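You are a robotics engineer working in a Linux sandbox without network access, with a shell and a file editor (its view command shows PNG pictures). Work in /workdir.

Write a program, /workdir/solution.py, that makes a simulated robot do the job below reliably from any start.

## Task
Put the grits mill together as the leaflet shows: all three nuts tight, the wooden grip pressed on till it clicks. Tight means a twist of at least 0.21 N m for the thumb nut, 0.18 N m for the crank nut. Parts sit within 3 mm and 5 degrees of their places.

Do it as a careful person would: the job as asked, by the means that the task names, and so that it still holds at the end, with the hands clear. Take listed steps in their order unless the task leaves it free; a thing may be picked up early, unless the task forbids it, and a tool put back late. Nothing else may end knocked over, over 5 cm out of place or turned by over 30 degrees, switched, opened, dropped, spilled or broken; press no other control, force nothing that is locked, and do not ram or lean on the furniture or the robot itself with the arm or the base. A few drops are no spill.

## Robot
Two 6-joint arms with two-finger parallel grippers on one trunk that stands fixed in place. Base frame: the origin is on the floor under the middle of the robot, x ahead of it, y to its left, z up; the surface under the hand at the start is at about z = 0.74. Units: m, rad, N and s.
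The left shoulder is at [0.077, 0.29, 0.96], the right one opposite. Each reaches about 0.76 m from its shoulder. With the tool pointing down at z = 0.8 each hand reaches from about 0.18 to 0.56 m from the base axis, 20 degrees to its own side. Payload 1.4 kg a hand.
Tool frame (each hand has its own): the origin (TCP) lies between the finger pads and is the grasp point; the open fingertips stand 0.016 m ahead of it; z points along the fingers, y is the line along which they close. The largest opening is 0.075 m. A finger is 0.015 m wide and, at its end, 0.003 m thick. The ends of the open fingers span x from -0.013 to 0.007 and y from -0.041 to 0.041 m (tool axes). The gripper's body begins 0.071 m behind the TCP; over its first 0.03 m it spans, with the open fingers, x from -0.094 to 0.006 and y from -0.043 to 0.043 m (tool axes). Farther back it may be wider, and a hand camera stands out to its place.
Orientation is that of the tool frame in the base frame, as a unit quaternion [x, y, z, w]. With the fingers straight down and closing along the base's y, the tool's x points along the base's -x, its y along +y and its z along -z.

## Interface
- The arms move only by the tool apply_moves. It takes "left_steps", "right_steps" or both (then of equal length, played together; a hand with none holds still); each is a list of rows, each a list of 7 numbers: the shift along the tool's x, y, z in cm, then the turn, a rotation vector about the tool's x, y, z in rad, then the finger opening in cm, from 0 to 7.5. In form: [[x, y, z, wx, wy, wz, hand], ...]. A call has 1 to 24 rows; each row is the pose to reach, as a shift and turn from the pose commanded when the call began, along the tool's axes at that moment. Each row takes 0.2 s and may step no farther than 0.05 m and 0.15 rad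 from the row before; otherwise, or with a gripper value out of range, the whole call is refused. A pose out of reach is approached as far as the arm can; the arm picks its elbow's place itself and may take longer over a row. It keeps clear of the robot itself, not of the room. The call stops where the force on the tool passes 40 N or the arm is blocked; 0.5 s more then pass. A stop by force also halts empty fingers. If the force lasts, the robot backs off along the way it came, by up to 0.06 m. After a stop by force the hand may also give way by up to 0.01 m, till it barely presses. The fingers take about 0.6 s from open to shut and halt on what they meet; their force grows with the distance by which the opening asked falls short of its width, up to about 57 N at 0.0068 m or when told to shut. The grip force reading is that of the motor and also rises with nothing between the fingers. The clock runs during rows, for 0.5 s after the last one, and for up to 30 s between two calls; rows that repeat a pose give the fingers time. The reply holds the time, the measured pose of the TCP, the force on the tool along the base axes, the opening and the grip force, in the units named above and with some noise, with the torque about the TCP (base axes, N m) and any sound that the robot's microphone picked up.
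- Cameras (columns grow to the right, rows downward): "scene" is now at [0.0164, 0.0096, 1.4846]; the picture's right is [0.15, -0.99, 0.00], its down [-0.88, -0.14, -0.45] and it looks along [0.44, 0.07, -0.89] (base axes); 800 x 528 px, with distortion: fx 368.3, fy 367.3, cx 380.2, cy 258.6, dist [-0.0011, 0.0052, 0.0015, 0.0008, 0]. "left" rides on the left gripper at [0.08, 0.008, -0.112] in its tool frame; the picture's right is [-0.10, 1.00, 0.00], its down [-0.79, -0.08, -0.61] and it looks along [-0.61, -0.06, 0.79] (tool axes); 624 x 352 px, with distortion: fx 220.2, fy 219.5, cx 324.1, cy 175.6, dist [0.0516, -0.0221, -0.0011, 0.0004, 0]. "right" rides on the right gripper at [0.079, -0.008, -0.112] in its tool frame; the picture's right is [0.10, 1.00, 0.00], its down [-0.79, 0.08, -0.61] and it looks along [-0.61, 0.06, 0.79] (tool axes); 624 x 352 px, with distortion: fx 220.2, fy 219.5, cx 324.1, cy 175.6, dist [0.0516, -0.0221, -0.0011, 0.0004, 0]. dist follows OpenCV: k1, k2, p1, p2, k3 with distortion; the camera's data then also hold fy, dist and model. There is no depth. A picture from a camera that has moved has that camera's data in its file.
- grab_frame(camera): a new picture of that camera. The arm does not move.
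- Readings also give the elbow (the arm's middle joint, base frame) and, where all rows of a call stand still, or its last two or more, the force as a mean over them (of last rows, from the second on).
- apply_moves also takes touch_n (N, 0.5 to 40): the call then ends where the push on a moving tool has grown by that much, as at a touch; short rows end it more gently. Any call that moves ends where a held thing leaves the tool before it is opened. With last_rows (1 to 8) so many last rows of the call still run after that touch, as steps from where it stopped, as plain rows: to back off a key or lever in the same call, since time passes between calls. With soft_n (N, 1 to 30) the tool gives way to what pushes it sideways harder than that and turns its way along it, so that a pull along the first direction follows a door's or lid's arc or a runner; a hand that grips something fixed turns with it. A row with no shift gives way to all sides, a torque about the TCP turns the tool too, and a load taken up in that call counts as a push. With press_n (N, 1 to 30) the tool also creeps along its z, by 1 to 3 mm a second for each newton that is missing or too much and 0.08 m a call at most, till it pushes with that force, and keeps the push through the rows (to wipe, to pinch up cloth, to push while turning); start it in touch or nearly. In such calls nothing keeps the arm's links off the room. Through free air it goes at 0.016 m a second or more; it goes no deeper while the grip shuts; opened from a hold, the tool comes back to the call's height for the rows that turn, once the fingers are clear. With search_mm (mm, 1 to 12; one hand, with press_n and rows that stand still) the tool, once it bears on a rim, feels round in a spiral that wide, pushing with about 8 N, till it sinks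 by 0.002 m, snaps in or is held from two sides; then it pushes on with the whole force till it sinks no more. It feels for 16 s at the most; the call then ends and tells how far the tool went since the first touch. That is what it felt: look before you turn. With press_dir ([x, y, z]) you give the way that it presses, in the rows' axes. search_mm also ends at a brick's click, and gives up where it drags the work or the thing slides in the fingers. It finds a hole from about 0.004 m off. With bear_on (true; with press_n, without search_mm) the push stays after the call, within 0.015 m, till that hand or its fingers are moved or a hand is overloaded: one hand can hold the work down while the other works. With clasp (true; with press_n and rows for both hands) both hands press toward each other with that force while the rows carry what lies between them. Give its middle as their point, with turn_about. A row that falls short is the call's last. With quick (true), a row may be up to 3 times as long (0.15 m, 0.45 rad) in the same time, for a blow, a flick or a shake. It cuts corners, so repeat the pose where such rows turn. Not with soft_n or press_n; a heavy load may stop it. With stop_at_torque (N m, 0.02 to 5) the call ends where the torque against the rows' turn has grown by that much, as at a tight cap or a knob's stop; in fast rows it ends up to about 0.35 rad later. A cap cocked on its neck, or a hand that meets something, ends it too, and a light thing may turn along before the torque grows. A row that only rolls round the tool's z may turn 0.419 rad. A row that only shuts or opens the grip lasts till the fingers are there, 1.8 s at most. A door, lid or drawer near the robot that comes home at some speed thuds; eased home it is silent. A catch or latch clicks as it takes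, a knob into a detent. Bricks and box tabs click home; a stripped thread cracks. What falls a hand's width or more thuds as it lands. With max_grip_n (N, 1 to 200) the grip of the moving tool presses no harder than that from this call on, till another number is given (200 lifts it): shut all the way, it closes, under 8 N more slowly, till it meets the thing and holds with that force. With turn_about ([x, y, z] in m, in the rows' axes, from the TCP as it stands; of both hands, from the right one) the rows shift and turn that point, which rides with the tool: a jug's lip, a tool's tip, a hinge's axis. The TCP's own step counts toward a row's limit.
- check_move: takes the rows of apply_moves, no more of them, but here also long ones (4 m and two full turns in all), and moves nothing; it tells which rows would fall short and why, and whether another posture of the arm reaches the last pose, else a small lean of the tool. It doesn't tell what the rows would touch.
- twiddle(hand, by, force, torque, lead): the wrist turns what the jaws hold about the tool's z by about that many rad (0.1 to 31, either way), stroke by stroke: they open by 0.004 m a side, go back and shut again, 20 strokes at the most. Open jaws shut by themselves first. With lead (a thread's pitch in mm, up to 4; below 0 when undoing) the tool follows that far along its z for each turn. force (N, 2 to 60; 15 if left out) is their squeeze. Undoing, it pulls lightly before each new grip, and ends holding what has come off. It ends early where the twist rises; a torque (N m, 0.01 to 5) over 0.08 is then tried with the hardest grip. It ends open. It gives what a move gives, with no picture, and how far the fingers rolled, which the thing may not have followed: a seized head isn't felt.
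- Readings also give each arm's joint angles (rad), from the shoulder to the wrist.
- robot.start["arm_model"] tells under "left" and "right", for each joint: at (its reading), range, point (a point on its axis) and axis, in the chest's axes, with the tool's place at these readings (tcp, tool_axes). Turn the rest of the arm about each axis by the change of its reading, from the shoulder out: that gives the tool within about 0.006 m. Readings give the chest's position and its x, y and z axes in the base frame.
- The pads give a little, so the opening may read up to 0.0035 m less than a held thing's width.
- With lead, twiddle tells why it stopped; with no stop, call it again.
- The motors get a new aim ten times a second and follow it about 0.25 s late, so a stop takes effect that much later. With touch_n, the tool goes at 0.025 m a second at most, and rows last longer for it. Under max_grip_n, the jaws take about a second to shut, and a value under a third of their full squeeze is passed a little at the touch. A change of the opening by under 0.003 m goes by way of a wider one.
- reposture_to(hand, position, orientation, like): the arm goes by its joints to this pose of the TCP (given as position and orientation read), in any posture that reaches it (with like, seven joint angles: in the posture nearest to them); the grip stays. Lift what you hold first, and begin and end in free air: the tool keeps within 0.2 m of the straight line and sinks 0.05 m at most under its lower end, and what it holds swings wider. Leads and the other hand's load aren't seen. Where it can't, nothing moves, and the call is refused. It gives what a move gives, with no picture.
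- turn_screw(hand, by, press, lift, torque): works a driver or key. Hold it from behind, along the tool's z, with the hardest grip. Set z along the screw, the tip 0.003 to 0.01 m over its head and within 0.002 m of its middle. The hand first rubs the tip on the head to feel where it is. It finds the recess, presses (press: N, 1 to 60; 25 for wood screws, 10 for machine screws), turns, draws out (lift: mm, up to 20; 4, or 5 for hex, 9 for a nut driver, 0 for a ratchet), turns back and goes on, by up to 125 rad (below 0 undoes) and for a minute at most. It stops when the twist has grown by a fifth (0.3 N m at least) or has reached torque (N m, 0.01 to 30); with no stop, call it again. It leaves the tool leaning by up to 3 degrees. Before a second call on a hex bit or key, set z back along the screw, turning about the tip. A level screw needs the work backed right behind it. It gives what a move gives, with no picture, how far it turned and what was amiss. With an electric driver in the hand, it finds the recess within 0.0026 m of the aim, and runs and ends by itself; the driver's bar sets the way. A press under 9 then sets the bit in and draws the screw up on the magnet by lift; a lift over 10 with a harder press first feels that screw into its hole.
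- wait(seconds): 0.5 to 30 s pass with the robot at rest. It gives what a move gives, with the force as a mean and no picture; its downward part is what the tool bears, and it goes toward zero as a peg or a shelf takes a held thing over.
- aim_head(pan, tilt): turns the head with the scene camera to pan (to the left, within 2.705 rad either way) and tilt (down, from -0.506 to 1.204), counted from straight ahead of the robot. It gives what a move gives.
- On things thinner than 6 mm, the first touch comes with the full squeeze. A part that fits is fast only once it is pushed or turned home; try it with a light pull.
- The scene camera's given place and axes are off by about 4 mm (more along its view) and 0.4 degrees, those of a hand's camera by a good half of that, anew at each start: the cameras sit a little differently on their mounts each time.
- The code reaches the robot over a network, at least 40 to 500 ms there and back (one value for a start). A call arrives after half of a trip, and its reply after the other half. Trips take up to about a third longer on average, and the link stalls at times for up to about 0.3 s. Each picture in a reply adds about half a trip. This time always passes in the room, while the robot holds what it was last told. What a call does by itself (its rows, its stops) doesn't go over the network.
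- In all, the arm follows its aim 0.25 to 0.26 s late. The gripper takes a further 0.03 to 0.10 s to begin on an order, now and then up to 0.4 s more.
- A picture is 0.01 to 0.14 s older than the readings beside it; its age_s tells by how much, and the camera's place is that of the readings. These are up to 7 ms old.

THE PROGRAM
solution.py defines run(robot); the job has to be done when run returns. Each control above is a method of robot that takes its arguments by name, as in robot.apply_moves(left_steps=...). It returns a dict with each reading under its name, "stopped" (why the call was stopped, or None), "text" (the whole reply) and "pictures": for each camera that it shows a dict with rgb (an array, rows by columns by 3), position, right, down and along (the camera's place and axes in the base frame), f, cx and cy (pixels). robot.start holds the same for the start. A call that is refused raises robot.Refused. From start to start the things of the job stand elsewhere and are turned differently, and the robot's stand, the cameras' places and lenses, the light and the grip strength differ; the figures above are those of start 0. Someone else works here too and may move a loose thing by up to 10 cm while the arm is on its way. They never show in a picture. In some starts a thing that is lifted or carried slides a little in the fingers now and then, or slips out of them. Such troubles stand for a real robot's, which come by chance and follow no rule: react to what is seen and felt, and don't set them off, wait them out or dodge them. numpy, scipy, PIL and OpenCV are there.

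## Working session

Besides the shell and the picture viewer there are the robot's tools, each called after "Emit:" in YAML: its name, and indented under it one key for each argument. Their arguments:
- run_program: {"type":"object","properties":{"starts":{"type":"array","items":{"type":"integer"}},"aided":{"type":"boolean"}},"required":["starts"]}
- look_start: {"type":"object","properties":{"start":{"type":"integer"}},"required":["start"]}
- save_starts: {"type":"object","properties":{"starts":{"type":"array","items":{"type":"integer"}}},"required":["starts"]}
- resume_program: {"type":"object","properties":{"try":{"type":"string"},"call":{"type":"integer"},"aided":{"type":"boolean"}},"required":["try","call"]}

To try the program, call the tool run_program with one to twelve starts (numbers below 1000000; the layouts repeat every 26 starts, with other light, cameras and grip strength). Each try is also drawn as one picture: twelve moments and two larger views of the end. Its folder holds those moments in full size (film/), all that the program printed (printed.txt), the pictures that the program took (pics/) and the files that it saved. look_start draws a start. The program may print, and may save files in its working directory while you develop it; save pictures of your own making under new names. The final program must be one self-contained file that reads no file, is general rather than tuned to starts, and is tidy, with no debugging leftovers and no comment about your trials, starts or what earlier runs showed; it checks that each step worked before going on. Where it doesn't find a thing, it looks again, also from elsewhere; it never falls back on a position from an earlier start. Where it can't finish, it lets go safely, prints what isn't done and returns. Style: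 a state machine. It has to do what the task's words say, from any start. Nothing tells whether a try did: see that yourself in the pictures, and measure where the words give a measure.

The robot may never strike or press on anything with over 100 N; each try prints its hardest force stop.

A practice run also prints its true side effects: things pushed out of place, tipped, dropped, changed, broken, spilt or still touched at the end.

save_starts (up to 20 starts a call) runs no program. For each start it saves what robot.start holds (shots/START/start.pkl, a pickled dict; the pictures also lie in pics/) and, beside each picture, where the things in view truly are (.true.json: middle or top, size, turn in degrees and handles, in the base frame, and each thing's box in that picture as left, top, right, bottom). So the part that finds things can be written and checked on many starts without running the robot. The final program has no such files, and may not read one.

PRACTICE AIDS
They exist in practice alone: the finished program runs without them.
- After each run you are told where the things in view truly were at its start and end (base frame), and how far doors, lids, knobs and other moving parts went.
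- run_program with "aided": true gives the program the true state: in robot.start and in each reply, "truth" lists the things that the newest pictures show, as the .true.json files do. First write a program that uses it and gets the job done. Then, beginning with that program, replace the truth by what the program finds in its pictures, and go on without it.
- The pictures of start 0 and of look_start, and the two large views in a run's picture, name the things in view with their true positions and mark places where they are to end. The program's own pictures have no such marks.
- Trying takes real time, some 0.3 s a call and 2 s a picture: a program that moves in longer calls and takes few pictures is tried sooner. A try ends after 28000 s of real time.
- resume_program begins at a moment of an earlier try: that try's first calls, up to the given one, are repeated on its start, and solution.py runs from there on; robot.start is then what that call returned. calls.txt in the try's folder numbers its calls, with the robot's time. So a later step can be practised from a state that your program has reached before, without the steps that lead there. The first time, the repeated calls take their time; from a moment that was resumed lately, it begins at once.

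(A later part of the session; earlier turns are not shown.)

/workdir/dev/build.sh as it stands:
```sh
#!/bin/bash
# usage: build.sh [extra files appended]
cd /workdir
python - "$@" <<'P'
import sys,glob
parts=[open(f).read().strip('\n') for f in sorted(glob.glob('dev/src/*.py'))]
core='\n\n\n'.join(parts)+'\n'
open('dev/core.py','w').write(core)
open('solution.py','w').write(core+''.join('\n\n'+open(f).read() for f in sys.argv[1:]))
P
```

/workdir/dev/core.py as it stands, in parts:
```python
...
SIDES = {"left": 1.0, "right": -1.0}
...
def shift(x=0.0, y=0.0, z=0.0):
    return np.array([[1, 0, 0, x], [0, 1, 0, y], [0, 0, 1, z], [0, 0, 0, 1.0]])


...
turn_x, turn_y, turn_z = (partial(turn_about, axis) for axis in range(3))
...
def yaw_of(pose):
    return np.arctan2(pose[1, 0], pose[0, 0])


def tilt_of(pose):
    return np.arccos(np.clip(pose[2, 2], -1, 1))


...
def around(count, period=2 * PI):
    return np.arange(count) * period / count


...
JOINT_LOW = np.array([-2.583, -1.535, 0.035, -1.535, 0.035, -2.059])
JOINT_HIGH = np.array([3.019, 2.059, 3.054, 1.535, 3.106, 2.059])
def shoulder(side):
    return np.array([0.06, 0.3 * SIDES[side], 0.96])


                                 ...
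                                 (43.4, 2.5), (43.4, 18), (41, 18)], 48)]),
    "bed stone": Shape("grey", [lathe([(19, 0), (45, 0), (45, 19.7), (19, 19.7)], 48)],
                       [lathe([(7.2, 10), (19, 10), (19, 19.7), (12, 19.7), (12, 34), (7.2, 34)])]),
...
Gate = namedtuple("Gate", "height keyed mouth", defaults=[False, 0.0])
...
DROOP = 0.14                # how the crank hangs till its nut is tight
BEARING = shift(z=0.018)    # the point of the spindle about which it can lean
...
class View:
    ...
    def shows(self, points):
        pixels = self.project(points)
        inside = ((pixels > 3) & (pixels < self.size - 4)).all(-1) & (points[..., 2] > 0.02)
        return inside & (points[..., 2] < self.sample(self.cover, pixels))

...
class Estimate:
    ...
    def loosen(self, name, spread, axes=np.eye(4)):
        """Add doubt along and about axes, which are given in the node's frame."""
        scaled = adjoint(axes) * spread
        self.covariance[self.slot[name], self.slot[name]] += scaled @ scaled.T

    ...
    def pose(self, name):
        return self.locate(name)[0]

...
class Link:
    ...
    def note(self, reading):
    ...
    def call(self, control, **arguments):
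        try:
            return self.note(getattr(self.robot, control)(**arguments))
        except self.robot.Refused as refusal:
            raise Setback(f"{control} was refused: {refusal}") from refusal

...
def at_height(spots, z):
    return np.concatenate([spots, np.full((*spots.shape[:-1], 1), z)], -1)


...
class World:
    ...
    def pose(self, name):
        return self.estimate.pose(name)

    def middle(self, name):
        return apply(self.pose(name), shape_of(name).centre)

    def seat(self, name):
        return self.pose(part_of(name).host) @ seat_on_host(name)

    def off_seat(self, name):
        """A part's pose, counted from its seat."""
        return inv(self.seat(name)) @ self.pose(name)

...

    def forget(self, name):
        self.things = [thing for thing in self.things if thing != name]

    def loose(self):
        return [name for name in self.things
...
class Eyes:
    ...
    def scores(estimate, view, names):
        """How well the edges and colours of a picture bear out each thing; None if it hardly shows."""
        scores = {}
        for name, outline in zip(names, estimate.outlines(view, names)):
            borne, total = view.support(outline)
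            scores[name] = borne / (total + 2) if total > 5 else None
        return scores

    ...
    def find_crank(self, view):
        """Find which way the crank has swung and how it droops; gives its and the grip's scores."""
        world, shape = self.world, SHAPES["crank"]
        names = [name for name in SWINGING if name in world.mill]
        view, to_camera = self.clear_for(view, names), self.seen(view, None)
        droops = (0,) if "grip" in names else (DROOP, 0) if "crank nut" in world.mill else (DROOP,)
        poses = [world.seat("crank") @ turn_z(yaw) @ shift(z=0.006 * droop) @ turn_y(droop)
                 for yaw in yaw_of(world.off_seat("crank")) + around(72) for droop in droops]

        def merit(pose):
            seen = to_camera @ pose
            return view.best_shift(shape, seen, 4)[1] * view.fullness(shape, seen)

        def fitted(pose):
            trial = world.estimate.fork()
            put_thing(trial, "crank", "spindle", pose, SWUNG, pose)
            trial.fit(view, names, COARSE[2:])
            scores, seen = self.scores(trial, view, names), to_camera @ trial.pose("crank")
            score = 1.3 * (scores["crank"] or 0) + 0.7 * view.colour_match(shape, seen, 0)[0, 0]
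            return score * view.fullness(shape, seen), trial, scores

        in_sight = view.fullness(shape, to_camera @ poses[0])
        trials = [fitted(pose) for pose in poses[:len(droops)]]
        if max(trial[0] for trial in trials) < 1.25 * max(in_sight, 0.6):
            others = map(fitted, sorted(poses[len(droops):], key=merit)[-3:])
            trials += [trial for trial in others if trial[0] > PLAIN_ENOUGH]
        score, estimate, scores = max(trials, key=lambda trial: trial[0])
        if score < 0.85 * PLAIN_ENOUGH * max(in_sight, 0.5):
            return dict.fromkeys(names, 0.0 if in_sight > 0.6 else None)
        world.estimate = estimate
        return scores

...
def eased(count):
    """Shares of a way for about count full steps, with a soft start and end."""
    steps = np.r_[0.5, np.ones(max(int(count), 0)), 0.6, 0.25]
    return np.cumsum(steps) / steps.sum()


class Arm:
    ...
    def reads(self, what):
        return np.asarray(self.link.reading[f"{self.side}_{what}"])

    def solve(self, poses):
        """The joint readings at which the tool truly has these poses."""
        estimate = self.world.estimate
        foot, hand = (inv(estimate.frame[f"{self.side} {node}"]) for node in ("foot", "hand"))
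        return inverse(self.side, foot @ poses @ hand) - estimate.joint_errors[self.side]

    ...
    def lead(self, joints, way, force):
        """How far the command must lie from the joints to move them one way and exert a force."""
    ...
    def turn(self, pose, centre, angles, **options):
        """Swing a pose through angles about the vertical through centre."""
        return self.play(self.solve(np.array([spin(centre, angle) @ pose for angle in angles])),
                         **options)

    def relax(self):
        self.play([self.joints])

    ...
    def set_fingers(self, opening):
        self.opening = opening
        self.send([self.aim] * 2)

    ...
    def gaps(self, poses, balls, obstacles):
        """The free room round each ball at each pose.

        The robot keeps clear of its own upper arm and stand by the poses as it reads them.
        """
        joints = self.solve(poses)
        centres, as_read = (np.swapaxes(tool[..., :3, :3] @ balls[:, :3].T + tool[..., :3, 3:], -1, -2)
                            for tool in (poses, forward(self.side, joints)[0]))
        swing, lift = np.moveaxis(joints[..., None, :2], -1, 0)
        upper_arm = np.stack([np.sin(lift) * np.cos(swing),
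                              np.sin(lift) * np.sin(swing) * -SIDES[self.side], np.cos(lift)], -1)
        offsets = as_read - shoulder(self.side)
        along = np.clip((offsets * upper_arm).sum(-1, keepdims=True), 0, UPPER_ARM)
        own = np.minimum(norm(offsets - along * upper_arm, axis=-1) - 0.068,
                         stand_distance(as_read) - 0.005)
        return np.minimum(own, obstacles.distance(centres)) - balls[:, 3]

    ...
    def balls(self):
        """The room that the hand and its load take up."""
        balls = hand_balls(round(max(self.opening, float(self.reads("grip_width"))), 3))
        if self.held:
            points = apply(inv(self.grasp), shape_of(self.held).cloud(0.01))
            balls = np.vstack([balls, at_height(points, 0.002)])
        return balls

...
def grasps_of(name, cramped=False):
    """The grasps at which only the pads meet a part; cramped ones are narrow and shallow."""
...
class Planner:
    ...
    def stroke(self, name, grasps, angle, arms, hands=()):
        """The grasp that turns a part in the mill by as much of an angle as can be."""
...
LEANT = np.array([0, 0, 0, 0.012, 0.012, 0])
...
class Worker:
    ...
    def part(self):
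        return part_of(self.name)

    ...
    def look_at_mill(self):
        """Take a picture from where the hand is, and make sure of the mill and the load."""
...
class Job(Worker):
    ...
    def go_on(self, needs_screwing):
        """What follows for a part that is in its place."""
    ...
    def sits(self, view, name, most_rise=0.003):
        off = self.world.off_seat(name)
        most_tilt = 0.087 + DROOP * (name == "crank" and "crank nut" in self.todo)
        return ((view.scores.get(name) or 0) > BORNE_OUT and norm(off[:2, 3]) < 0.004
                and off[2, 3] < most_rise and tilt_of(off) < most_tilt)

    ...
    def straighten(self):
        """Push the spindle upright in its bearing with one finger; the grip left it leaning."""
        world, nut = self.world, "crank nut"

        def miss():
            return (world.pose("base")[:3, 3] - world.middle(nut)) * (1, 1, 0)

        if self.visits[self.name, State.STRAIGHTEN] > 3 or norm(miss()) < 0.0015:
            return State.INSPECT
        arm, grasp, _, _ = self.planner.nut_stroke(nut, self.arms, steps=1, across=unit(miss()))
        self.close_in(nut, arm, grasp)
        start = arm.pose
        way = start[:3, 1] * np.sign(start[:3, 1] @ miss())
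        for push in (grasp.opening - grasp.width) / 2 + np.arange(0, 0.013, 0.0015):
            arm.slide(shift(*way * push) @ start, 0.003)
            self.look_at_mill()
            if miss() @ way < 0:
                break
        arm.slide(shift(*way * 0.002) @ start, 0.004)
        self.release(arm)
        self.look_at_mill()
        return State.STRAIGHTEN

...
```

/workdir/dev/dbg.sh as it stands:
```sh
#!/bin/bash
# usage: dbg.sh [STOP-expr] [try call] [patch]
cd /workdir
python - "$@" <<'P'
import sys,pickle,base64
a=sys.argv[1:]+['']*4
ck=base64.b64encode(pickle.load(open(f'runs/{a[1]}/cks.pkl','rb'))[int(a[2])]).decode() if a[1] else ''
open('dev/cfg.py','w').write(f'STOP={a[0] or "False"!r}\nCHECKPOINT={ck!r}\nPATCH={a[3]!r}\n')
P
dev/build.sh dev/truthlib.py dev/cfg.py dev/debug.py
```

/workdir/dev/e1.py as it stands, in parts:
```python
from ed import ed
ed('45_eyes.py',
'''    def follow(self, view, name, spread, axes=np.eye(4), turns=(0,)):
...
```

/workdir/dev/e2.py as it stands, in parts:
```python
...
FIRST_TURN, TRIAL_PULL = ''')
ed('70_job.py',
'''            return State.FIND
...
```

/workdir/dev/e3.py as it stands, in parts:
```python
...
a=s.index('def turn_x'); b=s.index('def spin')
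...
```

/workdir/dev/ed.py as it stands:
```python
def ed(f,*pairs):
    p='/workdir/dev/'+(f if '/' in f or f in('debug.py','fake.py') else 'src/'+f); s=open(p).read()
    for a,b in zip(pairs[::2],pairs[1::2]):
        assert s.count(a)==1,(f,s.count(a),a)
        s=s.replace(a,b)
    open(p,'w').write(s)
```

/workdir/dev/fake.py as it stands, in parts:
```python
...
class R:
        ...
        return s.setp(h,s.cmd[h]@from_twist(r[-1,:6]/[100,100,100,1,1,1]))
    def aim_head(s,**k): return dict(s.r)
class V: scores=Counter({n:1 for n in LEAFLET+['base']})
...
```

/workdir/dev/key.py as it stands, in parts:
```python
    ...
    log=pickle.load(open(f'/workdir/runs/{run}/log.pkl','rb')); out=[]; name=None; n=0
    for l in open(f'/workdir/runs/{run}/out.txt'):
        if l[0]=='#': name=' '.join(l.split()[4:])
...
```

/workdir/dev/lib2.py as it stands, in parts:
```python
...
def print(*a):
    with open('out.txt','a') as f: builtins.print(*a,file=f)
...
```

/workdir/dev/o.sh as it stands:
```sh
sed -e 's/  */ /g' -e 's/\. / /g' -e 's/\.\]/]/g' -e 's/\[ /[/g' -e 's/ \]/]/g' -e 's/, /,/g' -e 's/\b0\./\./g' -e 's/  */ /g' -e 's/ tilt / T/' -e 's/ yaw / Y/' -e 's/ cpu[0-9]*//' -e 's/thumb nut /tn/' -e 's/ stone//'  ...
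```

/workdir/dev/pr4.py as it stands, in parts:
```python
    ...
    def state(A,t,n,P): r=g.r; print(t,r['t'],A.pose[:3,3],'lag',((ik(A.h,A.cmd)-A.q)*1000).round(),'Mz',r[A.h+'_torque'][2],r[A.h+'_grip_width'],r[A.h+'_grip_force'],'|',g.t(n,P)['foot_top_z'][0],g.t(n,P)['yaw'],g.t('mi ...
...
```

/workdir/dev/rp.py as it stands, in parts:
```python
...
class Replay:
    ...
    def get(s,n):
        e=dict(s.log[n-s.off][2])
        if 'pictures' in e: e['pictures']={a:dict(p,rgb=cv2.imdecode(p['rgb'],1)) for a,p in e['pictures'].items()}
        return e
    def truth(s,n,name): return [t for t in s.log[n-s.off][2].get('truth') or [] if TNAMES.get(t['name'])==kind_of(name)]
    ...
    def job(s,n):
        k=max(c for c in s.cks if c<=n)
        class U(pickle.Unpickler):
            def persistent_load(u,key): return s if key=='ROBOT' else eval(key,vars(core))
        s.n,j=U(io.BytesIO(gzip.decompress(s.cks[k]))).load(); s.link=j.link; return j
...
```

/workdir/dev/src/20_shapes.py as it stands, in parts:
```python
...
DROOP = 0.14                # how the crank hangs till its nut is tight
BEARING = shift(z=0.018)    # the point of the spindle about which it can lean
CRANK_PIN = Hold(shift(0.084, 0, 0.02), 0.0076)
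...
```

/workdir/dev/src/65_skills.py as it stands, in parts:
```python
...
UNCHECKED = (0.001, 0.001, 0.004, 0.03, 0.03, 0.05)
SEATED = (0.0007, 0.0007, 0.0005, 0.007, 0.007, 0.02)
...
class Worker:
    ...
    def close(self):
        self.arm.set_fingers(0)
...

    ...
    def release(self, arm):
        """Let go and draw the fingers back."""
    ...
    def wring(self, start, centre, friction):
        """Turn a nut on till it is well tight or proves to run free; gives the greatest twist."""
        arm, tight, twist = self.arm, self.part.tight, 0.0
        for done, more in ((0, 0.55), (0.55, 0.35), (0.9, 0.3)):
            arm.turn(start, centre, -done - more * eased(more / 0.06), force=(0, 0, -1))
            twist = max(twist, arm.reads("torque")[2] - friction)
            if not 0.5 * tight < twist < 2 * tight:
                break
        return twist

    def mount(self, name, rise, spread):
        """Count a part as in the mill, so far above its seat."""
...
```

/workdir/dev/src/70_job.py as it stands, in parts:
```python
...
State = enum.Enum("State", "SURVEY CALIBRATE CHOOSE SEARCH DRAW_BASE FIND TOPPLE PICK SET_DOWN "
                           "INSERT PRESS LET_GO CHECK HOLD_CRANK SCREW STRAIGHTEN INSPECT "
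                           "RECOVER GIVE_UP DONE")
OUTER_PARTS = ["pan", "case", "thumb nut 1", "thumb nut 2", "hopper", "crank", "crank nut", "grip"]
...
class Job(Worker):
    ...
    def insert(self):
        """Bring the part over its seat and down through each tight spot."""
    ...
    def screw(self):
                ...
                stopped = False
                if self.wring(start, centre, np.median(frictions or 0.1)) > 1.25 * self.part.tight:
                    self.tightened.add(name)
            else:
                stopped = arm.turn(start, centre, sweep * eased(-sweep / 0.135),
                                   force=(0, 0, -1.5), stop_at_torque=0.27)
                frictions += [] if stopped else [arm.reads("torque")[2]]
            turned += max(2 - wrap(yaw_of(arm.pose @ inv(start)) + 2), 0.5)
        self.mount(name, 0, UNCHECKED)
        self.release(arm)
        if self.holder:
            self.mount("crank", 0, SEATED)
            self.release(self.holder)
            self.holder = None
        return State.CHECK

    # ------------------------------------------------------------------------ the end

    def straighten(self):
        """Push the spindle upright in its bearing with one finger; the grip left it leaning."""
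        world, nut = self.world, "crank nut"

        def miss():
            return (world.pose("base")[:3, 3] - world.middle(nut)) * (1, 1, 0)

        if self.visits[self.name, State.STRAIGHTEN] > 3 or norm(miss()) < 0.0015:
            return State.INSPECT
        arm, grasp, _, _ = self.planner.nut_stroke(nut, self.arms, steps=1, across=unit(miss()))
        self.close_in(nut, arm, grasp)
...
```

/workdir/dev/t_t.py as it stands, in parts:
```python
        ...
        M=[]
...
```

```bash
cd /workdir/runs; ls -l --time-style=full-iso 022_start141 | awk '{print $7,$9}' | cut -c1-8,19-; ls -ld --time-style=full-iso 020_* 021* 019_* | awk '{print $7,$9}' | cut -c1-8,19- | sort | tr '\n' ';'; ls 022_start141/pics | wc -l; ls 020_start143/pics | wc -l; uptime; nproc; grep '^#' 022_start141/out.txt | tail -1;  grep '^#' 020_start143/out.txt | tail -1
```

```text
 
00:00:00 calls.txt
04:45:35 cks.pkl
04:46:52 film
00:00:00 film.png
04:45:35 log.pkl
04:45:35 out.txt
04:45:24 pics
04:45:35 printed.txt
03:20:08 solution.py
00:14:36 020_start140;00:51:28 020_start143;00:59:58 020_start138;01:00:32 020_start141;01:00:34 020_start151;01:03:21 020_start136;01:11:01 020_start149;01:11:02 020_start137;01:12:20 020_start148;01:28:28 020_start139;01:32:44 020_start146;02:50:22 020_start153;02:56:18 021_start0;21:49:17 019_start37;21:58:13 019_start61;22:00:48 019_start60;22:02:03 019_start67;22:07:26 019_start64;22:08:06 019_start27;22:12:14 019_start72;22:15:20 019_start54;22:19:33 019_start68;22:20:21 019_start57;22:27:36 019_start56;22:53:18 019_start32;72
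236
 04:47:20 up 15:21,  0 users,  load average: 0.02, 0.05, 0.00
2
#820 t1862 cpu70 INSPECT spindle
#762 t1560 cpu151 INSPECT spindle
```

```bash
cd /workdir/dev; ./o.sh 022_start141 150 | sed -n '/CHECK crank nut/,$p' | grep '^ crank \|^#' | head -24; for s in 136 138 139 143 146 148 149; do echo $s; ./o.sh 020_start$s 150 | sed -n '/INSERT grip/,/PRESS grip/p' | grep '^ crank ' | head -2; done
```

```text
#668 t1510 CHECK crank nut
 crank .53 est[-28.6 30.1 144] true[-30.4 30.8 141] T2/8 Y-132/-131
#669 t1510 HOLD_CRANK crank nut
 crank .82 est[-30.6 31.9 141.4] true[-30.4 30.8 141] T9/8 Y-131/-131
#675 t1527 SCREW crank nut
 crank .6 est[-29.2 29.2 144.2] true[-30.6 28.8 141] T2/8 Y-131/-130
#754 t1719 CHECK crank nut
 crank .73 est[-25 35.7 144.2] true[-25 35.3 145] T2/2 Y-139/-139
#755 t1719 CHOOSE crank nut
#760 t1736 FIND grip
#763 t1749 PICK grip
#769 t1763 INSERT grip
 crank .72 est[-26.3 36.3 140.1] true[-25 35.3 145] T9/2 Y-138/-139
 crank .62 est[-25.6 36.6 140.1] true[-23.9 36.2 144] T9/3 Y-139/-141
 crank .65 est[-28.3 34.7 140.1] true[-26.1 34.4 145] T9/1 Y-135/-138
#786 t1798 PRESS grip
#789 t1805 LET_GO grip
#792 t1810 CHECK grip
 crank .67 est[-25.6 36.6 143.4] true[-25.9 36.4 144] T3/3 Y-140/-140
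#793 t1810 CHOOSE grip
#793 t1810 STRAIGHTEN spindle
 crank .87 est[-26.7 36.7 143.6] true[-25.9 36.4 144] T3/3 Y-140/-140
 crank .86 est[-26.5 36.9 143.7] true[-25.9 36.4 144] T3/3 Y-140/-140
 crank .86 est[-26.4 36.8 143.9] true[-25.9 36.4 144] T3/3 Y-140/-140
136
 crank .72 est[-37.5 -17.6 146.3] true[-37.1 -18.1 145] T2/1 Y-108/-108
 crank .75 est[-37 -17.7 146] true[-37.1 -18.1 145] T2/1 Y-108/-108
138
 crank .7 est[-41.1 8.8 144.6] true[-40.5 9.6 145] T2/2 Y-84/-84
 crank .64 est[-41.2 8.7 144.6] true[-40.5 9.6 145] T3/2 Y-84/-84
139
 crank .64 est[-40.2 8.6 145.8] true[-40.3 8.6 145] T2/2 Y-134/-134
 crank .59 est[-40.2 8.4 145.8] true[-40.3 8.6 145] T2/2 Y-134/-134
143
 crank .66 est[-.1 -40.7 145.2] true[-.7 -42 145] T3/1 Y-92/-93
 crank .7 est[-.1 -41.1 145.5] true[-.7 -42 145] T2/1 Y-92/-93
146
 crank .72 est[34.9 26.6 144.1] true[34.1 26.3 144] T3/2 Y90/90
 crank .72 est[35.7 27.1 143.9] true[34.1 26.3 144] T5/2 Y89/90
148
 crank .68 est[17.7 38.7 145.6] true[18.5 38.3 145] T2/1 Y-140/-140
 crank .68 est[17.5 38.9 145.7] true[18.5 38.3 145] T2/1 Y-140/-140
149
 crank .84 est[-21.6 37.1 145.2] true[-20.6 35.7 145] T2/2 Y-80/-80
 crank .82 est[-21.9 37.2 145.2] true[-20.6 35.7 145] T2/2 Y-80/-80
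```

```bash
cd /workdir/dev; python - <<'P'
from ed import ed
ed('45_eyes.py',
'''        droops = (0,) if "grip" in names else (DROOP, 0) if "crank nut" in world.mill else (DROOP,)
        poses = [world.seat("crank") @ turn_z(yaw) @ shift(z=0.006 * droop) @ turn_y(droop)
                 for yaw in yaw_of(world.off_seat("crank")) + around(72) for droop in droops]
''','''        play = world.off_seat("crank nut")[2, 3] if "crank nut" in world.mill else np.inf
        droop = np.clip(play / 0.024, 0, DROOP)
        poses = [world.seat("crank") @ turn_z(yaw) @ shift(z=0.006 * droop) @ turn_y(droop)
                 for yaw in yaw_of(world.off_seat("crank")) + around(72)]
''',
'''        trials = [fitted(pose) for pose in poses[:len(droops)]]
        if max(trial[0] for trial in trials) < 1.25 * max(in_sight, 0.6):
            others = map(fitted, sorted(poses[len(droops):], key=merit)[-3:])
''','''        trials = [fitted(poses[0])]
        if trials[0][0] < 1.25 * max(in_sight, 0.6):
            others = map(fitted, sorted(poses[1:], key=merit)[-3:])
''',
'''Find which way the crank has swung and how it droops; gives its and the grip's scores.''','''Find which way the crank has swung; gives its score and the grip's.''')
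ed('70_job.py','norm(miss()) < 0.0015:','norm(miss()) < 0.0012:','np.arange(0, 0.013, 0.0015)','np.arange(0.002, 0.016, 0.0015)','if miss() @ way < 0:','if miss() @ way < -0.0008:')
P
./build.sh; awk 'length>100{print FILENAME":"FNR": "$0}' src/*.py | sed 's/^src.//' ; python -m pyflakes core.py 2>&1 | head; python - <<'P'
import re,collections,ast
s=open('/workdir/dev/core.py').read(); c=collections.Counter(re.findall(r'[A-Za-z_]\w*',s)); t=ast.parse(s)
print([n.name for n in ast.walk(t) if isinstance(n,ast.FunctionDef) and c[n.name]<2 and not c[n.name.upper()]],[w for w in c if w.isupper() and len(w)>2 and c[w]<2])
P
python t_t.py 020 2>&1 | cut -c1-200 | head -14
```

```text
20_shapes.py:200:     "runner stone": Part("base", 0.054, 0.177, (Gate(0.149, False, 0.014), Gate(0.075, True, 0.014)),
40_world.py:84:     """Set a thing at a pose, with doubt along axes that are level through its middle if not given."""
45_eyes.py:84:         """How well the edges and colours of a picture bear out each thing; None if it hardly shows."""
50_arm.py:112:             led = np.clip(joints + self.lead(joints, way, force), JOINT_LOW + 0.015, JOINT_HIGH - 0.015)
50_arm.py:188:         centres, as_read = (np.swapaxes(tool[..., :3, :3] @ balls[:, :3].T + tool[..., :3, 3:], -1, -2)
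50_arm.py:205:         likeness = sum(np.exp(-(norm(joints - mishap, axis=-1) / 0.5) ** 2) for mishap in self.mishaps)
60_plan.py:188:         lanes = np.array([(0, 0), *product(np.arange(-0.3, 0.05, 0.01), np.arange(-0.1, 0.1, 0.01))])
60_plan.py:189:         reach = np.sort([norm(base[:2, 3] + lanes - shoulder(side)[:2], axis=1) for side in SIDES], 0)
60_plan.py:243:         """How to hold the crank's pin clear of the hand on the nut, after turning it by an angle."""
65_skills.py:60:         """Look for a part where it last was and on the ground; for the spindle first in its socket."""
65_skills.py:89:             world.estimate.loosen("spindle", LEANT * (1 if "crank" in world.mill else 0.25), BEARING)
65_skills.py:238:         """Whether the part is a nut on its thread or the grip clicked on, and must not be lifted."""
70_job.py:212:         return self.go_on(self.part.tight and not (name in self.tightened and self.sits(view, name)))
70_job.py:242:         arm, grasp, angle, _ = self.planner.stroke("crank", grasps_of("crank"), hold.angle, self.arms)
python3.13: No module named pyflakes
['forget'] ['INTER_CUBIC', 'BORDER_REPLICATE', 'TM_CCORR', 'MORPH_OPEN', 'CC_STAT_AREA', 'MORPH_CLOSE', 'BORDER_CONSTANT']
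start13 t2152/0.75-0.05 t2154/0.87-0.04 c1795/0.57-0.07 | start13 t2153/0.66-0.05 t2155/0.7-0.07 | start13 t2157/0.52-0.04 t2156/0.93-0.04 c1946/0.65-0.07 | start13 t2167/0.84-0.04 t2153/0.77-0.04 c17
```

```bash
cd /workdir/dev; python - <<'P'
from ed import ed
ed('20_shapes.py','''0.177, (Gate(0.149, False, 0.014), Gate''','''0.177,
                         (Gate(0.149, False, 0.014), Gate''')
ed('40_world.py','Set a thing at a pose, with doubt along axes that are level through its middle if not given.','Set a thing at a pose, with doubt along axes: by default level ones through its middle.',
'''    def forget(self, name):
        self.things = [thing for thing in self.things if thing != name]

''','')
ed('45_eyes.py','How well the edges and colours of a picture bear out each thing; None if it hardly shows.','How well a picture bears out each thing; None for one that hardly shows.')
ed('50_arm.py','''            led = np.clip(joints + self.lead(joints, way, force), JOINT_LOW + 0.015, JOINT_HIGH - 0.015)
''','''            led = np.clip(joints + self.lead(joints, way, force),
                          JOINT_LOW + 0.015, JOINT_HIGH - 0.015)
''',
'''        centres, as_read = (np.swapaxes(tool[..., :3, :3] @ balls[:, :3].T + tool[..., :3, 3:], -1, -2)
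''','''        centres, as_read = (np.swapaxes(tool[..., :3, :] @ at_height(balls[:, :3], 1).T, -1, -2)
'''.replace('at_height(balls[:, :3], 1).T','points'),
'''        joints = self.solve(poses)
        centres''','''        joints, points = self.solve(poses), np.c_[balls[:, :3], np.ones(len(balls))].T
        centres''',
'''        likeness = sum(np.exp(-(norm(joints - mishap, axis=-1) / 0.5) ** 2) for mishap in self.mishaps)
''','''        likeness = sum(np.exp(-4 * norm(joints - mishap, axis=-1) ** 2) for mishap in self.mishaps)
''')
ed('60_plan.py','''        lanes = np.array([(0, 0), *product(np.arange(-0.3, 0.05, 0.01), np.arange(-0.1, 0.1, 0.01))])
        reach = np.sort([norm(base[:2, 3] + lanes - shoulder(side)[:2], axis=1) for side in SIDES], 0)
        beyond = np.maximum(reach.T - (0.39, 0.49), 0)
''','''        lanes = np.array([(0, 0), *product(range(-30, 5), range(-10, 10))]) / 100
        reach = [norm(base[:2, 3] + lanes - shoulder(side)[:2], axis=1) for side in SIDES]
        beyond = np.maximum(np.sort(reach, 0).T - (0.39, 0.49), 0)
''',"How to hold the crank's pin clear of the hand on the nut, after turning it by an angle.","How to hold the crank's pin clear of the other hand, after turning it by an angle.")
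ed('65_skills.py','Look for a part where it last was and on the ground; for the spindle first in its socket.','Look for a part where it was and on the ground; for the spindle first in its socket.',
'''            world.estimate.loosen("spindle", LEANT * (1 if "crank" in world.mill else 0.25), BEARING)
''','''            world.estimate.loosen("spindle", LEANT / (1 if "crank" in world.mill else 4), BEARING)
''','Whether the part is a nut on its thread or the grip clicked on, and must not be lifted.','Whether the part must not be lifted: a nut on its thread, or the grip clicked on.')
ed('70_job.py','''        return self.go_on(self.part.tight and not (name in self.tightened and self.sits(view, name)))
''','''        screwed_home = name in self.tightened and self.sits(view, name)
        return self.go_on(needs_screwing=self.part.tight and not screwed_home)
''','''        arm, grasp, angle, _ = self.planner.stroke("crank", grasps_of("crank"), hold.angle, self.arms)
''','''        arm, grasp, angle, _ = self.planner.stroke(
            "crank", grasps_of("crank"), hold.angle, self.arms)
''')
P
./build.sh; awk 'length>100' core.py | wc -l; (OMP_NUM_THREADS=1 python t_k.py 022_start141 2>&1 | tail -12 | cut -c1-200) & OMP_NUM_THREADS=1 timeout 400 python fake.py 7 | cut -c1-420; wait; ./dbg.sh "sum(job.setbacks.values())>7 or spy.t>2450"
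```

```text
0
022_start141
7 831s 371c 92p cpu51 crtL>(10s) DRAGl12:17cm[0.37 0.07] panL beeL speL12 rueL12 caeR48 th1R12 ~l th2L12 ~l horR12 crkR crtL ~l H0.8/0.0 ~l0/-2.6 grpR OK
```

```bash
cd /workdir/dev; cat t_k.py | head -20; cat > t_d.py <<'P'
from rp import *
core.print=lambda *a:None
def at(r,n):
    j=r.job(n-1); r.n=n-1; j.link.note(r.get(max(i for i in range(r.off,n) if r.log[i-r.off][0]!='grab_frame'))); j.arm=[a for a in j.arms if a.side==r.log[n-r.off][1]['camera']][0]; return j
r=Replay('022_start141')
for n in (669,679,755,772,793):
    j=at(r,n); v=j.look_at_mill(); print(n,j.state.name,round(v.scores['crank'],2),round(np.degrees(tilt_of(j.world.pose('crank')))),[t['tilt'] for t in r.truth(n,'crank')])
P
python t_d.py; sed -i 's/\[4:11\]/[9:]/; s/\[4:\]\[:7\]/[9:]/' t_t.py; python t_t.py 020 | tr '|' '\n' | cut -c1-100
```

```text
from rp import *
import glob,time
core.print=lambda *a:None
def one(run):
    r=Replay(run); out=[]; t0=time.time()
    first=min([n for n in r.cks if 'crank' in r.job(n).world.mill] or [1e9]); ns=[i for i,(c,k,e) in enumerate(r.log) if i>first and c=='grab_frame' and k['camera']!='scene']
    if not ns: return run
    j=r.job(first); w=j.world; good=None; k=0
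    for n in ns:
        if n-max(c for c in r.cks if c<n)>14: continue
        j=r.job(n-1); w=j.world
        if 'crank' not in w.mill: continue
        if good is not None: w.estimate.frame['crank']=good
        r.n=n-1; j.link.note(r.get(max(i for i in range(n) if r.log[i][0]!='grab_frame'))); cam=r.log[n][1]['camera']; w.estimate.loosen('spindle',LEANT,BEARING)
        v=j.eyes.look(cam); t=r.truth(n,'crank'); s=v.scores.get('crank'); good=w.estimate.frame['crank']; k+=1
        if s is None: out.append('-'); continue
        if not t: out.append(f'{n}:{s:.2f}?'); continue
        t=t[0]; dy=np.degrees(wrap(yaw_of(w.pose('crank'))-np.radians(t['yaw']))); dz=(w.middle('crank')[2]-t['centre'][2])*1000
        out.append(f'{s*100:.0f}'+(f'({n}:y{dy:.0f},z{dz:.0f})' if abs(dy)>3 or abs(dz)>1.6 or s<.4 else ''))
    return f'{run} {(time.time()-t0)/k:.1f}s '+' '.join(out)
669 CHECK 0.66 9 [8]
679 SCREW 0.63 8 [8]
755 CHECK 0.73 2 [2]
772 INSERT 0.68 2 [2]
793 CHECK 0.67 3 [3]
start13 t2152/0.75-0.05 t2154/0.87-0.04 c1795/0.57-0.07 
 start13 t2153/0.66-0.05 t2155/0.7-0.07 
 start13 t2157/0.52-0.04 t2156/0.93-0.04 c1946/0.65-0.07 
 start13 t2167/0.84-0.04 t2153/0.77-0.04 c1778/0.58-0.07 
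 start14 t2157/0.64-0.05 
 start14 t2157/0.97-0.04 t2160/0.87-0.05 
 start14 t2179/0.73-0.07 t2156/0.79-0.06 c1783/0.58-0.08 
 start14 t2151/0.63-0.04 t2154/0.75-0.05 c1607/0.12-0.1 
 start14 t2152/0.57-0.05 t2177/0.55-0.06 c1839/0.15-0.1 
 start14 t2158/0.9-0.06 t2173/0.65-0.05 c1762/0.61-0.06 
 start15 t2151/0.75-0.04 t2156/0.64-0.06 
 start15 t2150/0.7-0.03 t2155/0.86-0.04 
 
```

```bash
cd /workdir/dev; cat t_t.py; for s in 146 148; do echo $s; ./o.sh 020_start$s 150 | sed -n '/SCREW crank nut/,/FIND grip/p' | grep '^ turn\|^#\|>>>' | tail -14; done; echo; ./o.sh 022_start141 150 | grep '^ turn' | tail -7
```

```text
import re,glob,sys
for p in sorted(glob.glob('/workdir/runs/'+sys.argv[1]+'*/out.txt')):
    t=open(p).read(); out=[]; tot=None
    for blk in re.split(r'\n(?=#)',t):
        h=re.match(r'#\d+ t\d+ cpu\d+ (INSERT|SCREW) (.*nut.*)',blk)
        if not h: continue
        if h[1]=='INSERT':
            m=re.findall(r'passed True.*yaw \S+/(\S+)',blk); y=float(m[-1]) if m else None; tot=0
        if y is None: continue
        M=[]
        for mz,v in re.findall(r'turn \d+ \S+ \w+ Mz (\S+).*yaw \S+/(\S+)',blk): tot+=(y-float(v)+60)%360-60; y=float(v); M.append(float(mz))
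        if h[1]=='SCREW' and M: out.append(f'{h[2][0]}{tot:.0f}/{M[-1]}-{sorted(M)[len(M)//2]}')
    print(p[18:25],*out,end=' | ')
146
 turn 980 -2.4 False Mz .04 F [-1.8 -1.2 -.1] w .0248 est[-1.7 -2.5 164.8] true[-.8 -.6 159] T3/0 Y21/-79 103.0
 turn 984 -2.4 False Mz .11 F [-2.2 -1.9 -.9] w .0246 est[-1.7 -2.5 164.8] true[-.8 -.6 159] T3/0 Y21/144 102.0
 turn 988 -2.4 False Mz .09 F [-1.1 -.3 2] w .0245 est[-1.7 -2.5 164.8] true[-.8 -.6 158] T3/0 Y21/8 100.0
 turn 992 -2.4 False Mz .1 F [-2 -3.2 1.1] w .0249 est[-1.7 -2.5 164.8] true[-0 0 158] T3/0 Y21/-129 98.0
 turn 996 -2.4 False Mz .12 F [-2 -1.6 .5] w .0248 est[-1.7 -2.5 164.8] true[.6 -.8 157] T3/0 Y21/94 97.0
 turn 1000 -2.4 False Mz .13 F [-2.4 -.6 -.2] w .0251 est[-1.7 -2.5 164.8] true[-0 0 157] T3/0 Y21/-42 95.0
 turn 1004 -2.4 False Mz .13 F [-1.7 -.2 .5] w .0243 est[-1.7 -2.5 164.8] true[-0 0 156] T3/0 Y21/-178 94.0
 turn 1008 -2.4 True Mz -.01 F [-.8 -.6 .3] w .0245 est[-1.7 -2.5 164.8] true[.2 1.4 156] T3/1 Y21/117 92.0
 turn 1013 -.55 False Mz .43 F [1.7 1.1 0] w .0248 est[-1.7 -2.5 164.8] true[.7 4.2 157] T3/2 Y21/104 89.0
 turn 1014 -.9 False Mz .12 F [2.2 .4 1.8] w .0244 est[-1.7 -2.5 164.8] true[-.1 3.6 157] T3/2 Y21/87 89.0
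 turn 1015 -1.2 False Mz .12 F [1.1 1.8 .7] w .0244 est[-1.7 -2.5 164.8] true[1.1 2 157] T3/1 Y21/69 90.0
#1022 t2153 CHECK crank nut
#1023 t2153 CHOOSE crank nut
#1028 t2168 FIND grip
148
 turn 877 -2.4 False Mz .06 F [-3.3 1 1.3] w .0246 est[-1.7 -.7 162] true[-1.5 -1.7 159] T1/1 Y24/-151 -128.0
 turn 881 -2.4 False Mz .11 F [-3.2 .8 .2] w .0246 est[-1.7 -.7 162] true[-.5 -1.3 159] T1/1 Y24/72 -128.0
 turn 885 -2.4 False Mz .16 F [-3.3 0 .1] w .0249 est[-1.7 -.7 162] true[-1.5 -1.7 158] T1/1 Y24/-64 -130.0
 turn 889 -2.4 False Mz .12 F [-3.2 1.5 .6] w .0248 est[-1.7 -.7 162] true[-.5 -1.3 158] T1/0 Y24/160 -132.0
 turn 893 -2.4 False Mz .12 F [-4.6 .9 .6] w .0247 est[-1.7 -.7 162] true[-.5 -1.3 157] T1/0 Y24/24 -133.0
 turn 897 -2.4 False Mz .1 F [-2.7 .3 -.6] w .0246 est[-1.7 -.7 162] true[-.9 -.4 157] T1/0 Y24/-113 -134.0
 turn 901 -2.4 False Mz .15 F [-2.9 -.1 1.5] w .0246 est[-1.7 -.7 162] true[0 -0 156] T1/0 Y24/111 -136.0
 turn 905 -2.4 True Mz -.07 F [.2 1.5 1.4] w .0246 est[-1.7 -.7 162] true[.9 .4 156] T1/1 Y24/108 -136.0
 turn 910 -.55 False Mz .42 F [1.5 -4 1.9] w .025 est[-1.7 -.7 162] true[.5 1.3 156] T1/1 Y24/82 -142.0
 turn 911 -.9 False Mz .1 F [2.7 -1.9 -.7] w .025 est[-1.7 -.7 162] true[.5 1.3 156] T1/1 Y24/61 -141.0
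 turn 912 -1.2 False Mz .15 F [-3.2 -.7 .3] w .025 est[-1.7 -.7 162] true[.5 1.3 156] T1/1 Y24/44 -140.0
#919 t1886 CHECK crank nut
#920 t1886 CHOOSE crank nut
#925 t1902 FIND grip

 turn 719 -2.88 False Mz .11 F [-3.4 1.3 .2] w .0249 est[-.4 .4 162.1] true[-1 .1 158] T0/0 Y41/76 -133.0
 turn 724 -2.88 False Mz .16 F [-2 .1 .6] w .0244 est[-.4 .4 162.1] true[-1 .1 157] T0/1 Y41/-88 -135.0
 turn 728 -2.88 True Mz -.15 F [-1.2 .3 3.8] w .0247 est[-.4 .4 162.1] true[.2 2 157] T0/1 Y41/-144 -134.0
 turn 733 -.55 False Mz .11 F [1.6 -1.6 1.3] w .0246 est[-.4 .4 162.1] true[.1 1 157] T0/1 Y41/-173 -134.0
 turn 738 -2.88 False Mz .12 F [-3 .3 .1] w .0247 est[-.4 .4 162.1] true[-.9 1.1 156] T0/1 Y41/23 -135.0
 turn 742 -2.88 True Mz -.12 F [-1.1 -.4 1] w .0248 est[-.4 .4 162.1] true[.3 3 156] T0/1 Y41/-31 -135.0
 turn 747 -.55 False Mz .5 F [1.2 -3.7 .3] w .0246 est[-.4 .4 162.1] true[-.7 3.1 156] T0/2 Y41/-58 -138.0
```

```bash
cd /workdir/dev; cat ../runs/0{18,19,20,22}_*/out.txt | grep -o 'heard: .*' | sort | uniq -c; python - <<'P'
from rp import *
for run,ns in (('020_start146',range(1004,1024)),('020_start148',range(901,921))):
    r=Replay(run)
    for n in ns:
        c,k,e=r.log[n]
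        f=lambda name:[(round(t['yaw']),round(t['centre'][2]*1000)) for t in r.truth(n,name)]
        s=[x for x in SIDES if x+'_steps' in k]
        if s: print(n,s[0][0],len(k[s[0]+'_steps']),*[f(x) for x in('crank nut','crank','spindle','runner stone')],e[s[0]+'_torque'][2],e['text'].partition('heard:')[2][:20])
P
```

```text
      4 heard: pop
     22 heard: snap
      5 heard: thud
1004 r 21 [(-178, 904)] [(94, 899)] [(93, 831)] [(159, 813)] 0.13 
1005 r 2 [(-178, 904)] [(94, 899)] [(93, 831)] [(159, 813)] 0.04 
1006 r 10 [(-178, 904)] [(94, 899)] [(93, 831)] [(159, 813)] -0.03 
1007 r 2 [(-177, 904)] [(94, 899)] [(93, 831)] [(159, 813)] 0.0 
1008 r 21 [(117, 904)] [(92, 899)] [(76, 832)] [(141, 813)] -0.01 
1009 r 2 [(122, 904)] [(92, 899)] [(81, 832)] [(141, 813)] 0.0 
1011 r 7 [(125, 904)] [(92, 899)] [(84, 832)] [(141, 813)] -0.03 
1012 r 2 [(125, 904)] [(92, 899)] [(84, 832)] [(141, 813)] -0.02 
1013 r 13 [(104, 905)] [(89, 900)] [(64, 832)] [(129, 813)] 0.43 
1014 r 9 [(87, 905)] [(89, 900)] [(46, 832)] [(112, 814)] 0.12 
1015 r 9 [(69, 905)] [(90, 900)] [(29, 832)] [(95, 813)] 0.12 
1016 r 2 [(69, 905)] [(90, 900)] [(29, 832)] [(95, 813)] 0.04 
1017 r 2 [(72, 904)] [(90, 899)] [(32, 832)] [(95, 813)] -0.01 
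1018 r 7 [(72, 904)] [(90, 899)] [(32, 832)] [(95, 813)] -0.06 
1020 l 2 [(72, 904)] [(90, 899)] [(32, 832)] [(95, 813)] 0.07 
1021 l 2 [(72, 904)] [(90, 898)] [(32, 832)] [(94, 813)] 0.03 
1022 l 6 [(72, 904)] [(90, 898)] [(32, 832)] [(94, 813)] 0.04 
901 l 21 [(111, 904)] [(-136, 899)] [(-137, 831)] [(-71, 813)] 0.15 
902 l 2 [(111, 904)] [(-136, 899)] [(-137, 831)] [(-71, 813)] -0.01 
903 l 10 [(111, 904)] [(-136, 899)] [(-137, 831)] [(-71, 813)] -0.05 
904 l 2 [(111, 904)] [(-136, 899)] [(-137, 831)] [(-71, 813)] -0.03 
905 l 21 [(108, 904)] [(-136, 899)] [(-141, 832)] [(-75, 813)] -0.07 
906 l 2 [(109, 904)] [(-136, 899)] [(-141, 832)] [(-75, 813)] -0.02 
908 l 4 [(109, 904)] [(-136, 899)] [(-141, 832)] [(-75, 813)] 0.01 
909 l 2 [(109, 904)] [(-136, 899)] [(-140, 832)] [(-75, 813)] -0.05 
910 l 13 [(82, 904)] [(-142, 899)] [(-165, 832)] [(-99, 813)] 0.42 
911 l 9 [(61, 904)] [(-141, 899)] [(173, 832)] [(-120, 813)] 0.1 
912 l 9 [(44, 904)] [(-140, 899)] [(156, 832)] [(-137, 813)] 0.15 
913 l 2 [(44, 904)] [(-140, 899)] [(156, 832)] [(-137, 813)] 0.07 
914 l 2 [(44, 904)] [(-140, 899)] [(157, 832)] [(-137, 813)] 0.02 
915 l 7 [(44, 904)] [(-140, 899)] [(157, 832)] [(-138, 813)] -0.02 
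917 r 2 [(44, 904)] [(-140, 899)] [(157, 832)] [(-138, 813)] 0.05 
918 r 2 [(44, 904)] [(-140, 899)] [(157, 832)] [(-138, 813)] 0.02 
919 r 6 [(44, 904)] [(-140, 899)] [(157, 832)] [(-138, 813)] -0.04 
```

```bash
cd /workdir/dev; cat > t_y.py <<'P'
from rp import *
import glob
w60=lambda a:round((a+30)%60-30)
for run in sorted(sum([glob.glob(f'/workdir/runs/{p}*') for p in sys.argv[1:]],[])):
    run=run.split('/')[-1]
    if 'SCREW crank nut' not in open(f'/workdir/runs/{run}/out.txt').read(): continue
    r=Replay(run); Y={}; out=[]; txt=open(f'/workdir/runs/{run}/out.txt').read()
    import re
    marks={int(m[1]):m[2] for m in re.finditer(r'#(\d+) \S+ \S+ (CHECK crank nut|CHECK grip|INSPECT)',txt)}
    a=txt.index('SCREW crank nut'); marks|={int(m[1]):'w'+m[2] for m in re.finditer(r'turn (\d+) -(?:0.55|0.9|1.2) \w+ Mz (\S+)',txt[a:])}
    for n in range(r.off,r.off+len(r.log)):
        for x in('crank nut','crank','spindle','runner stone','bed stone','base'):
            for t in r.truth(n,x): Y[x]=t['yaw']
        if n in marks: out.append(f"{marks[n][0]+marks[n][-1] if marks[n][0]!='w' else marks[n]}:n{round(Y['crank nut']-Y['spindle'])%360},c{w60(Y['crank']-Y['spindle'])},r{w60(Y['runner stone']-Y['spindle'])}")
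    print(run[1:3],run[9:],'bed',w60(Y.get('bed stone',0)-Y['base']),*out[1:][-7:])
P
python t_y.py 018 019 020 022
```

```text
18 29 bed 0 Ct:n333,c8,r-4
18 30 bed -2 Ct:n337,c8,r-4
18 33 bed 4 Ct:n161,c8,r-3
18 42 bed 3 Ct:n306,c0,r2 Ct:n306,c0,r3
19 27 bed -3 Ct:n200,c7,r-5 Cp:n200,c7,r-4 IT:n200,c7,r-4
19 32 bed 0 Ct:n72,c8,r-3 Cp:n73,c7,r-1 IT:n73,c7,r-1
19 54 bed -2 Ct:n312,c7,r-1 Cp:n312,c6,r-1 IT:n312,c6,r-1
19 56 bed -3 Ct:n338,c8,r-4 Cp:n338,c6,r-3 IT:n338,c6,r-3
19 57 bed 0 Ct:n270,c0,r6 Ct:n270,c0,r6 Ct:n270,c0,r6 Ct:n309,c8,r-1 Cp:n308,c7,r-1 IT:n308,c7,r-1
19 64 bed 2 Ct:n1,c0,r7 Ct:n355,c0,r3 Ct:n43,c8,r-1 Cp:n43,c6,r-1 IT:n43,c6,r-1
19 67 bed -1 Ct:n293,c8,r-1 Cp:n293,c7,r0 IT:n293,c7,r0
19 72 bed -2 Ct:n102,c0,r-2 Ct:n138,c14,r1 Cp:n138,c6,r0 IT:n138,c6,r0
20 136 bed 0 w0.16:n254,c0,r1 w0.13:n234,c-1,r1 w0.18:n217,c-1,r1 w0.57:n45,c17,r6 Ct:n45,c8,r-2 Cp:n45,c6,r-1 IT:n46,c5,r1
20 138 bed -1 w0.08:n75,c1,r0 w0.65:n231,c21,r5 Ct:n231,c8,r-1 Cp:n232,c7,r0 IT:n231,c5,r1
20 139 bed 0 w0.17:n210,c0,r2 w0.13:n192,c0,r2 w0.1:n118,c1,r1 w0.58:n96,c19,r5 Ct:n97,c8,r-2 Cp:n96,c7,r-2 IT:n96,c6,r-1
20 143 bed 1 w0.58:n159,c20,r5 Ct:n160,c8,r-3 Cp:n160,c7,r-2 IT:n160,c6,r-1
20 146 bed -1 w0.43:n40,c25,r5 w0.12:n41,c-17,r6 w0.12:n40,c1,r6 Ct:n40,c-2,r2 Cp:n40,c-2,r1 IT:n40,c-2,r-1
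20 148 bed -1 w0.42:n247,c23,r6 w0.1:n248,c-14,r7 w0.15:n248,c4,r7 Ct:n247,c3,r5 Cp:n248,c3,r4 IT:n247,c2,r1
20 149 bed -1 w0.61:n76,c26,r5 Ct:n77,c9,r-2 Cp:n77,c7,r-2 IT:n76,c5,r-1
22 141 bed -3 w0.11:n322,c1,r3 w0.5:n97,c17,r3 Ct:n97,c8,r-3 Cp:n97,c6,r0 IT:n97,c5,r0
```

```bash
cd /workdir/dev; python - <<'P'
from ed import ed
ed('65_skills.py','''        arm, tight, twist = self.arm, self.part.tight, 0.0
        for done, more in ((0, 0.55), (0.55, 0.35), (0.9, 0.3)):
            arm.turn(start, centre, -done - more * eased(more / 0.06), force=(0, 0, -1))
            twist = max(twist, arm.reads("torque")[2] - friction)
            if not 0.5 * tight < twist < 2 * tight:
''','''        arm, tight, twist, done = self.arm, self.part.tight, 0.0, 0.0
        for more in (0.5, 0.15, 0.15, 0.2, 0.2):
            arm.turn(start, centre, -done - more * eased(more / 0.06), force=(0, 0, -1))
            twist, done = max(twist, arm.reads("torque")[2] - friction), done + more
            if not 0.5 * tight < twist < 1.7 * tight:
''')
ed('70_job.py','''        self.mount(name, 0, UNCHECKED)
        self.release(arm)
        if self.holder:
            self.mount("crank", 0, SEATED)
            self.release(self.holder)
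            self.holder = None
        return State.CHECK
''','''        self.mount(name, 0, UNCHECKED)
        if self.holder:
            return State.EASE_CRANK
        self.release(arm)
        return State.CHECK

    def ease_crank(self):
        """Bring the crank back to the middle of its play on the spindle, which the nut holds."""
        arm, holder = self.arm, self.holder
        arm.relax()
        arm.set_fingers(self.width + 0.011)
        arm.relax()
        self.close()
        holder.turn(holder.pose, self.world.pose("crank")[:3, 3], -CRANK_PLAY * eased(3))
        self.mount("crank", 0, SEATED)
        self.release(arm)
        self.release(holder)
        self.holder = None
        return State.CHECK
''','''HOLD_CRANK SCREW STRAIGHTEN INSPECT "
                           "RECOVER''','''HOLD_CRANK SCREW EASE_CRANK STRAIGHTEN "
                           "INSPECT RECOVER''')
ed('20_shapes.py','''BEARING = ''','''CRANK_PLAY = 0.13           # how far it turns either way on the spindle's hexagon
BEARING = ''')
ed('dev/t_y.py'[4:].join(['./','']),'(?:0.55|0.9|1.2)','(?:0.55|0.9|1.2|0.5|0.65|0.8|1.0)')
P
./build.sh; python - <<'P'
import sys; sys.path.insert(0,'/workdir/dev')
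from rp import *
for run,ns in (('022_start141',range(746,756)),):
    r=Replay(run)
    for n in ns:
        c,k,e=r.log[n-r.off]
        f=lambda name:[(round(t['yaw'])) for t in r.truth(n,name)]
        s=[x for x in SIDES if x+'_steps' in k]
        if s: print(n,s[0][0],len(k[s[0]+'_steps']),k[s[0]+'_steps'][-1][6],*[f(x) for x in('crank nut','crank','spindle','runner stone')],e[s[0]+'_torque'][2])
P
```

```text
746 l 2 0.0 [-30] [-136] [-136] [-74] 0.0
747 l 13 0.0 [-58] [-138] [-155] [-92] 0.5
748 l 2 0.0 [-58] [-138] [-155] [-92] 0.13
749 l 2 3.9599999999999995 [-55] [-138] [-152] [-92] 0.05
750 l 6 3.9599999999999995 [-51] [-138] [-148] [-91] 0.0
752 r 2 0.0 [-50] [-138] [-147] [-90] -0.06
753 r 2 2.16 [-50] [-139] [-147] [-90] -0.01
754 r 7 2.16 [-50] [-139] [-147] [-90] -0.02
```

```bash
cd /workdir/dev; python - <<'P'
from ed import ed
ed('70_job.py','''        arm.relax()
        self.close()
        holder''','''        self.link.call("wait", seconds=3)
        self.close()
        holder''')
ed('20_shapes.py','CRANK_PLAY = 0.13 ','CRANK_PLAY = 0.14 ')
ed('fake.py','    def aim_head','    def wait(s,**k): return dict(s.r)\n    def aim_head')
P
./build.sh; OMP_NUM_THREADS=1 timeout 400 python fake.py 21 23 | cut -c1-300; cat ../runs/020_start146/out.txt | grep '>>>\|^#' | awk '/>>>/{print; next}{printf "%s ", substr($2,2) substr($4,1,4)}' | cut -c1-700
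```

```text
21 819s 366c 91p cpu99 DRAGl0:6cm[ 0.35 -0.04] panL beeL36 speL rueL72>(6s) rueL12 caeR12(3s) th1R48 ~l th2R12 ~r horR24 crkR crtR48(18s) ~r H1.0/0.0 ~r grpR12 OK
23 774s 350c 88p cpu45 DRAGl0:10cm[0.37 0.08] panL beeL speL rueL12 caeR24 th1R36 ~l th2R24 ~l horR24 crkR12 crtR12 ~l H0.8/0.0 ~l grpR OK
0SURV 13CALI 58CHOO 66FIND 73FIND 76PICK 108SET_ 124CHOO 127DRAW >>> base: the right arm stopped: stopped in row 8 (right hand): the arm was blocked; the commanded pose is now the measured one
152RECO 157CHOO 164FIND 172PICK 185INSE 212LET_ 216CHEC 216CHOO 224FIND 229PICK 241INSE 295LET_ 299CHEC 299CHOO 307FIND 315PICK 330INSE 357LET_ 361CHEC 361CHOO 368FIND 376PICK >>> runner stone: the left arm stopped: stopped in row 7 (left hand): the held thing left the tool; the commanded pose is now the measured one
389RECO 393CHOO 408FIND 416PICK 440INSE 543LET_ 547CHEC 547CHOO 561FIND 569PICK 583INSE 619LET_ 623CHEC 623CHOO 630FIND 636PICK 647INSE 667LET_ 671CHEC 671SCRE 862CHEC 862CHOO 871FIND 877PICK 888INSE 909LET_ 914CHEC 914SCRE 1099CHEC 1099CHOO 1106FIND 1110PICK 1120INSE 1146LET_ 1150CHEC 1150CHOO 1158FIND 1163PICK 1178INSE 1235LET_ 1240CHEC 1240CHOO 1247FIND 1253PICK 1290SET_ 1312FIND 1316PICK 1369SET_ 1388FIND 1405PICK 1433SET_ 1457FIND 1461PICK 1474INSE >>> crank nut: it does not go on
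1716RECO 1718INSE 1923LET_ 1927CHEC 1932HOLD 1962HOLD 1988SCRE 2153CHEC 2153CHOO 2168FIND 2173PICK 2187INSE 2208PRES 2212LET_ 2216CHEC 2216CHOO 2216STRA 2242STRA 2267STRA 2267INSP >>> The mill is together.
```

```bash
cd /workdir/dev; ./dbg.sh "sum(job.setbacks.values())>7 or spy.t>2300"
```

```text
(no output)
```

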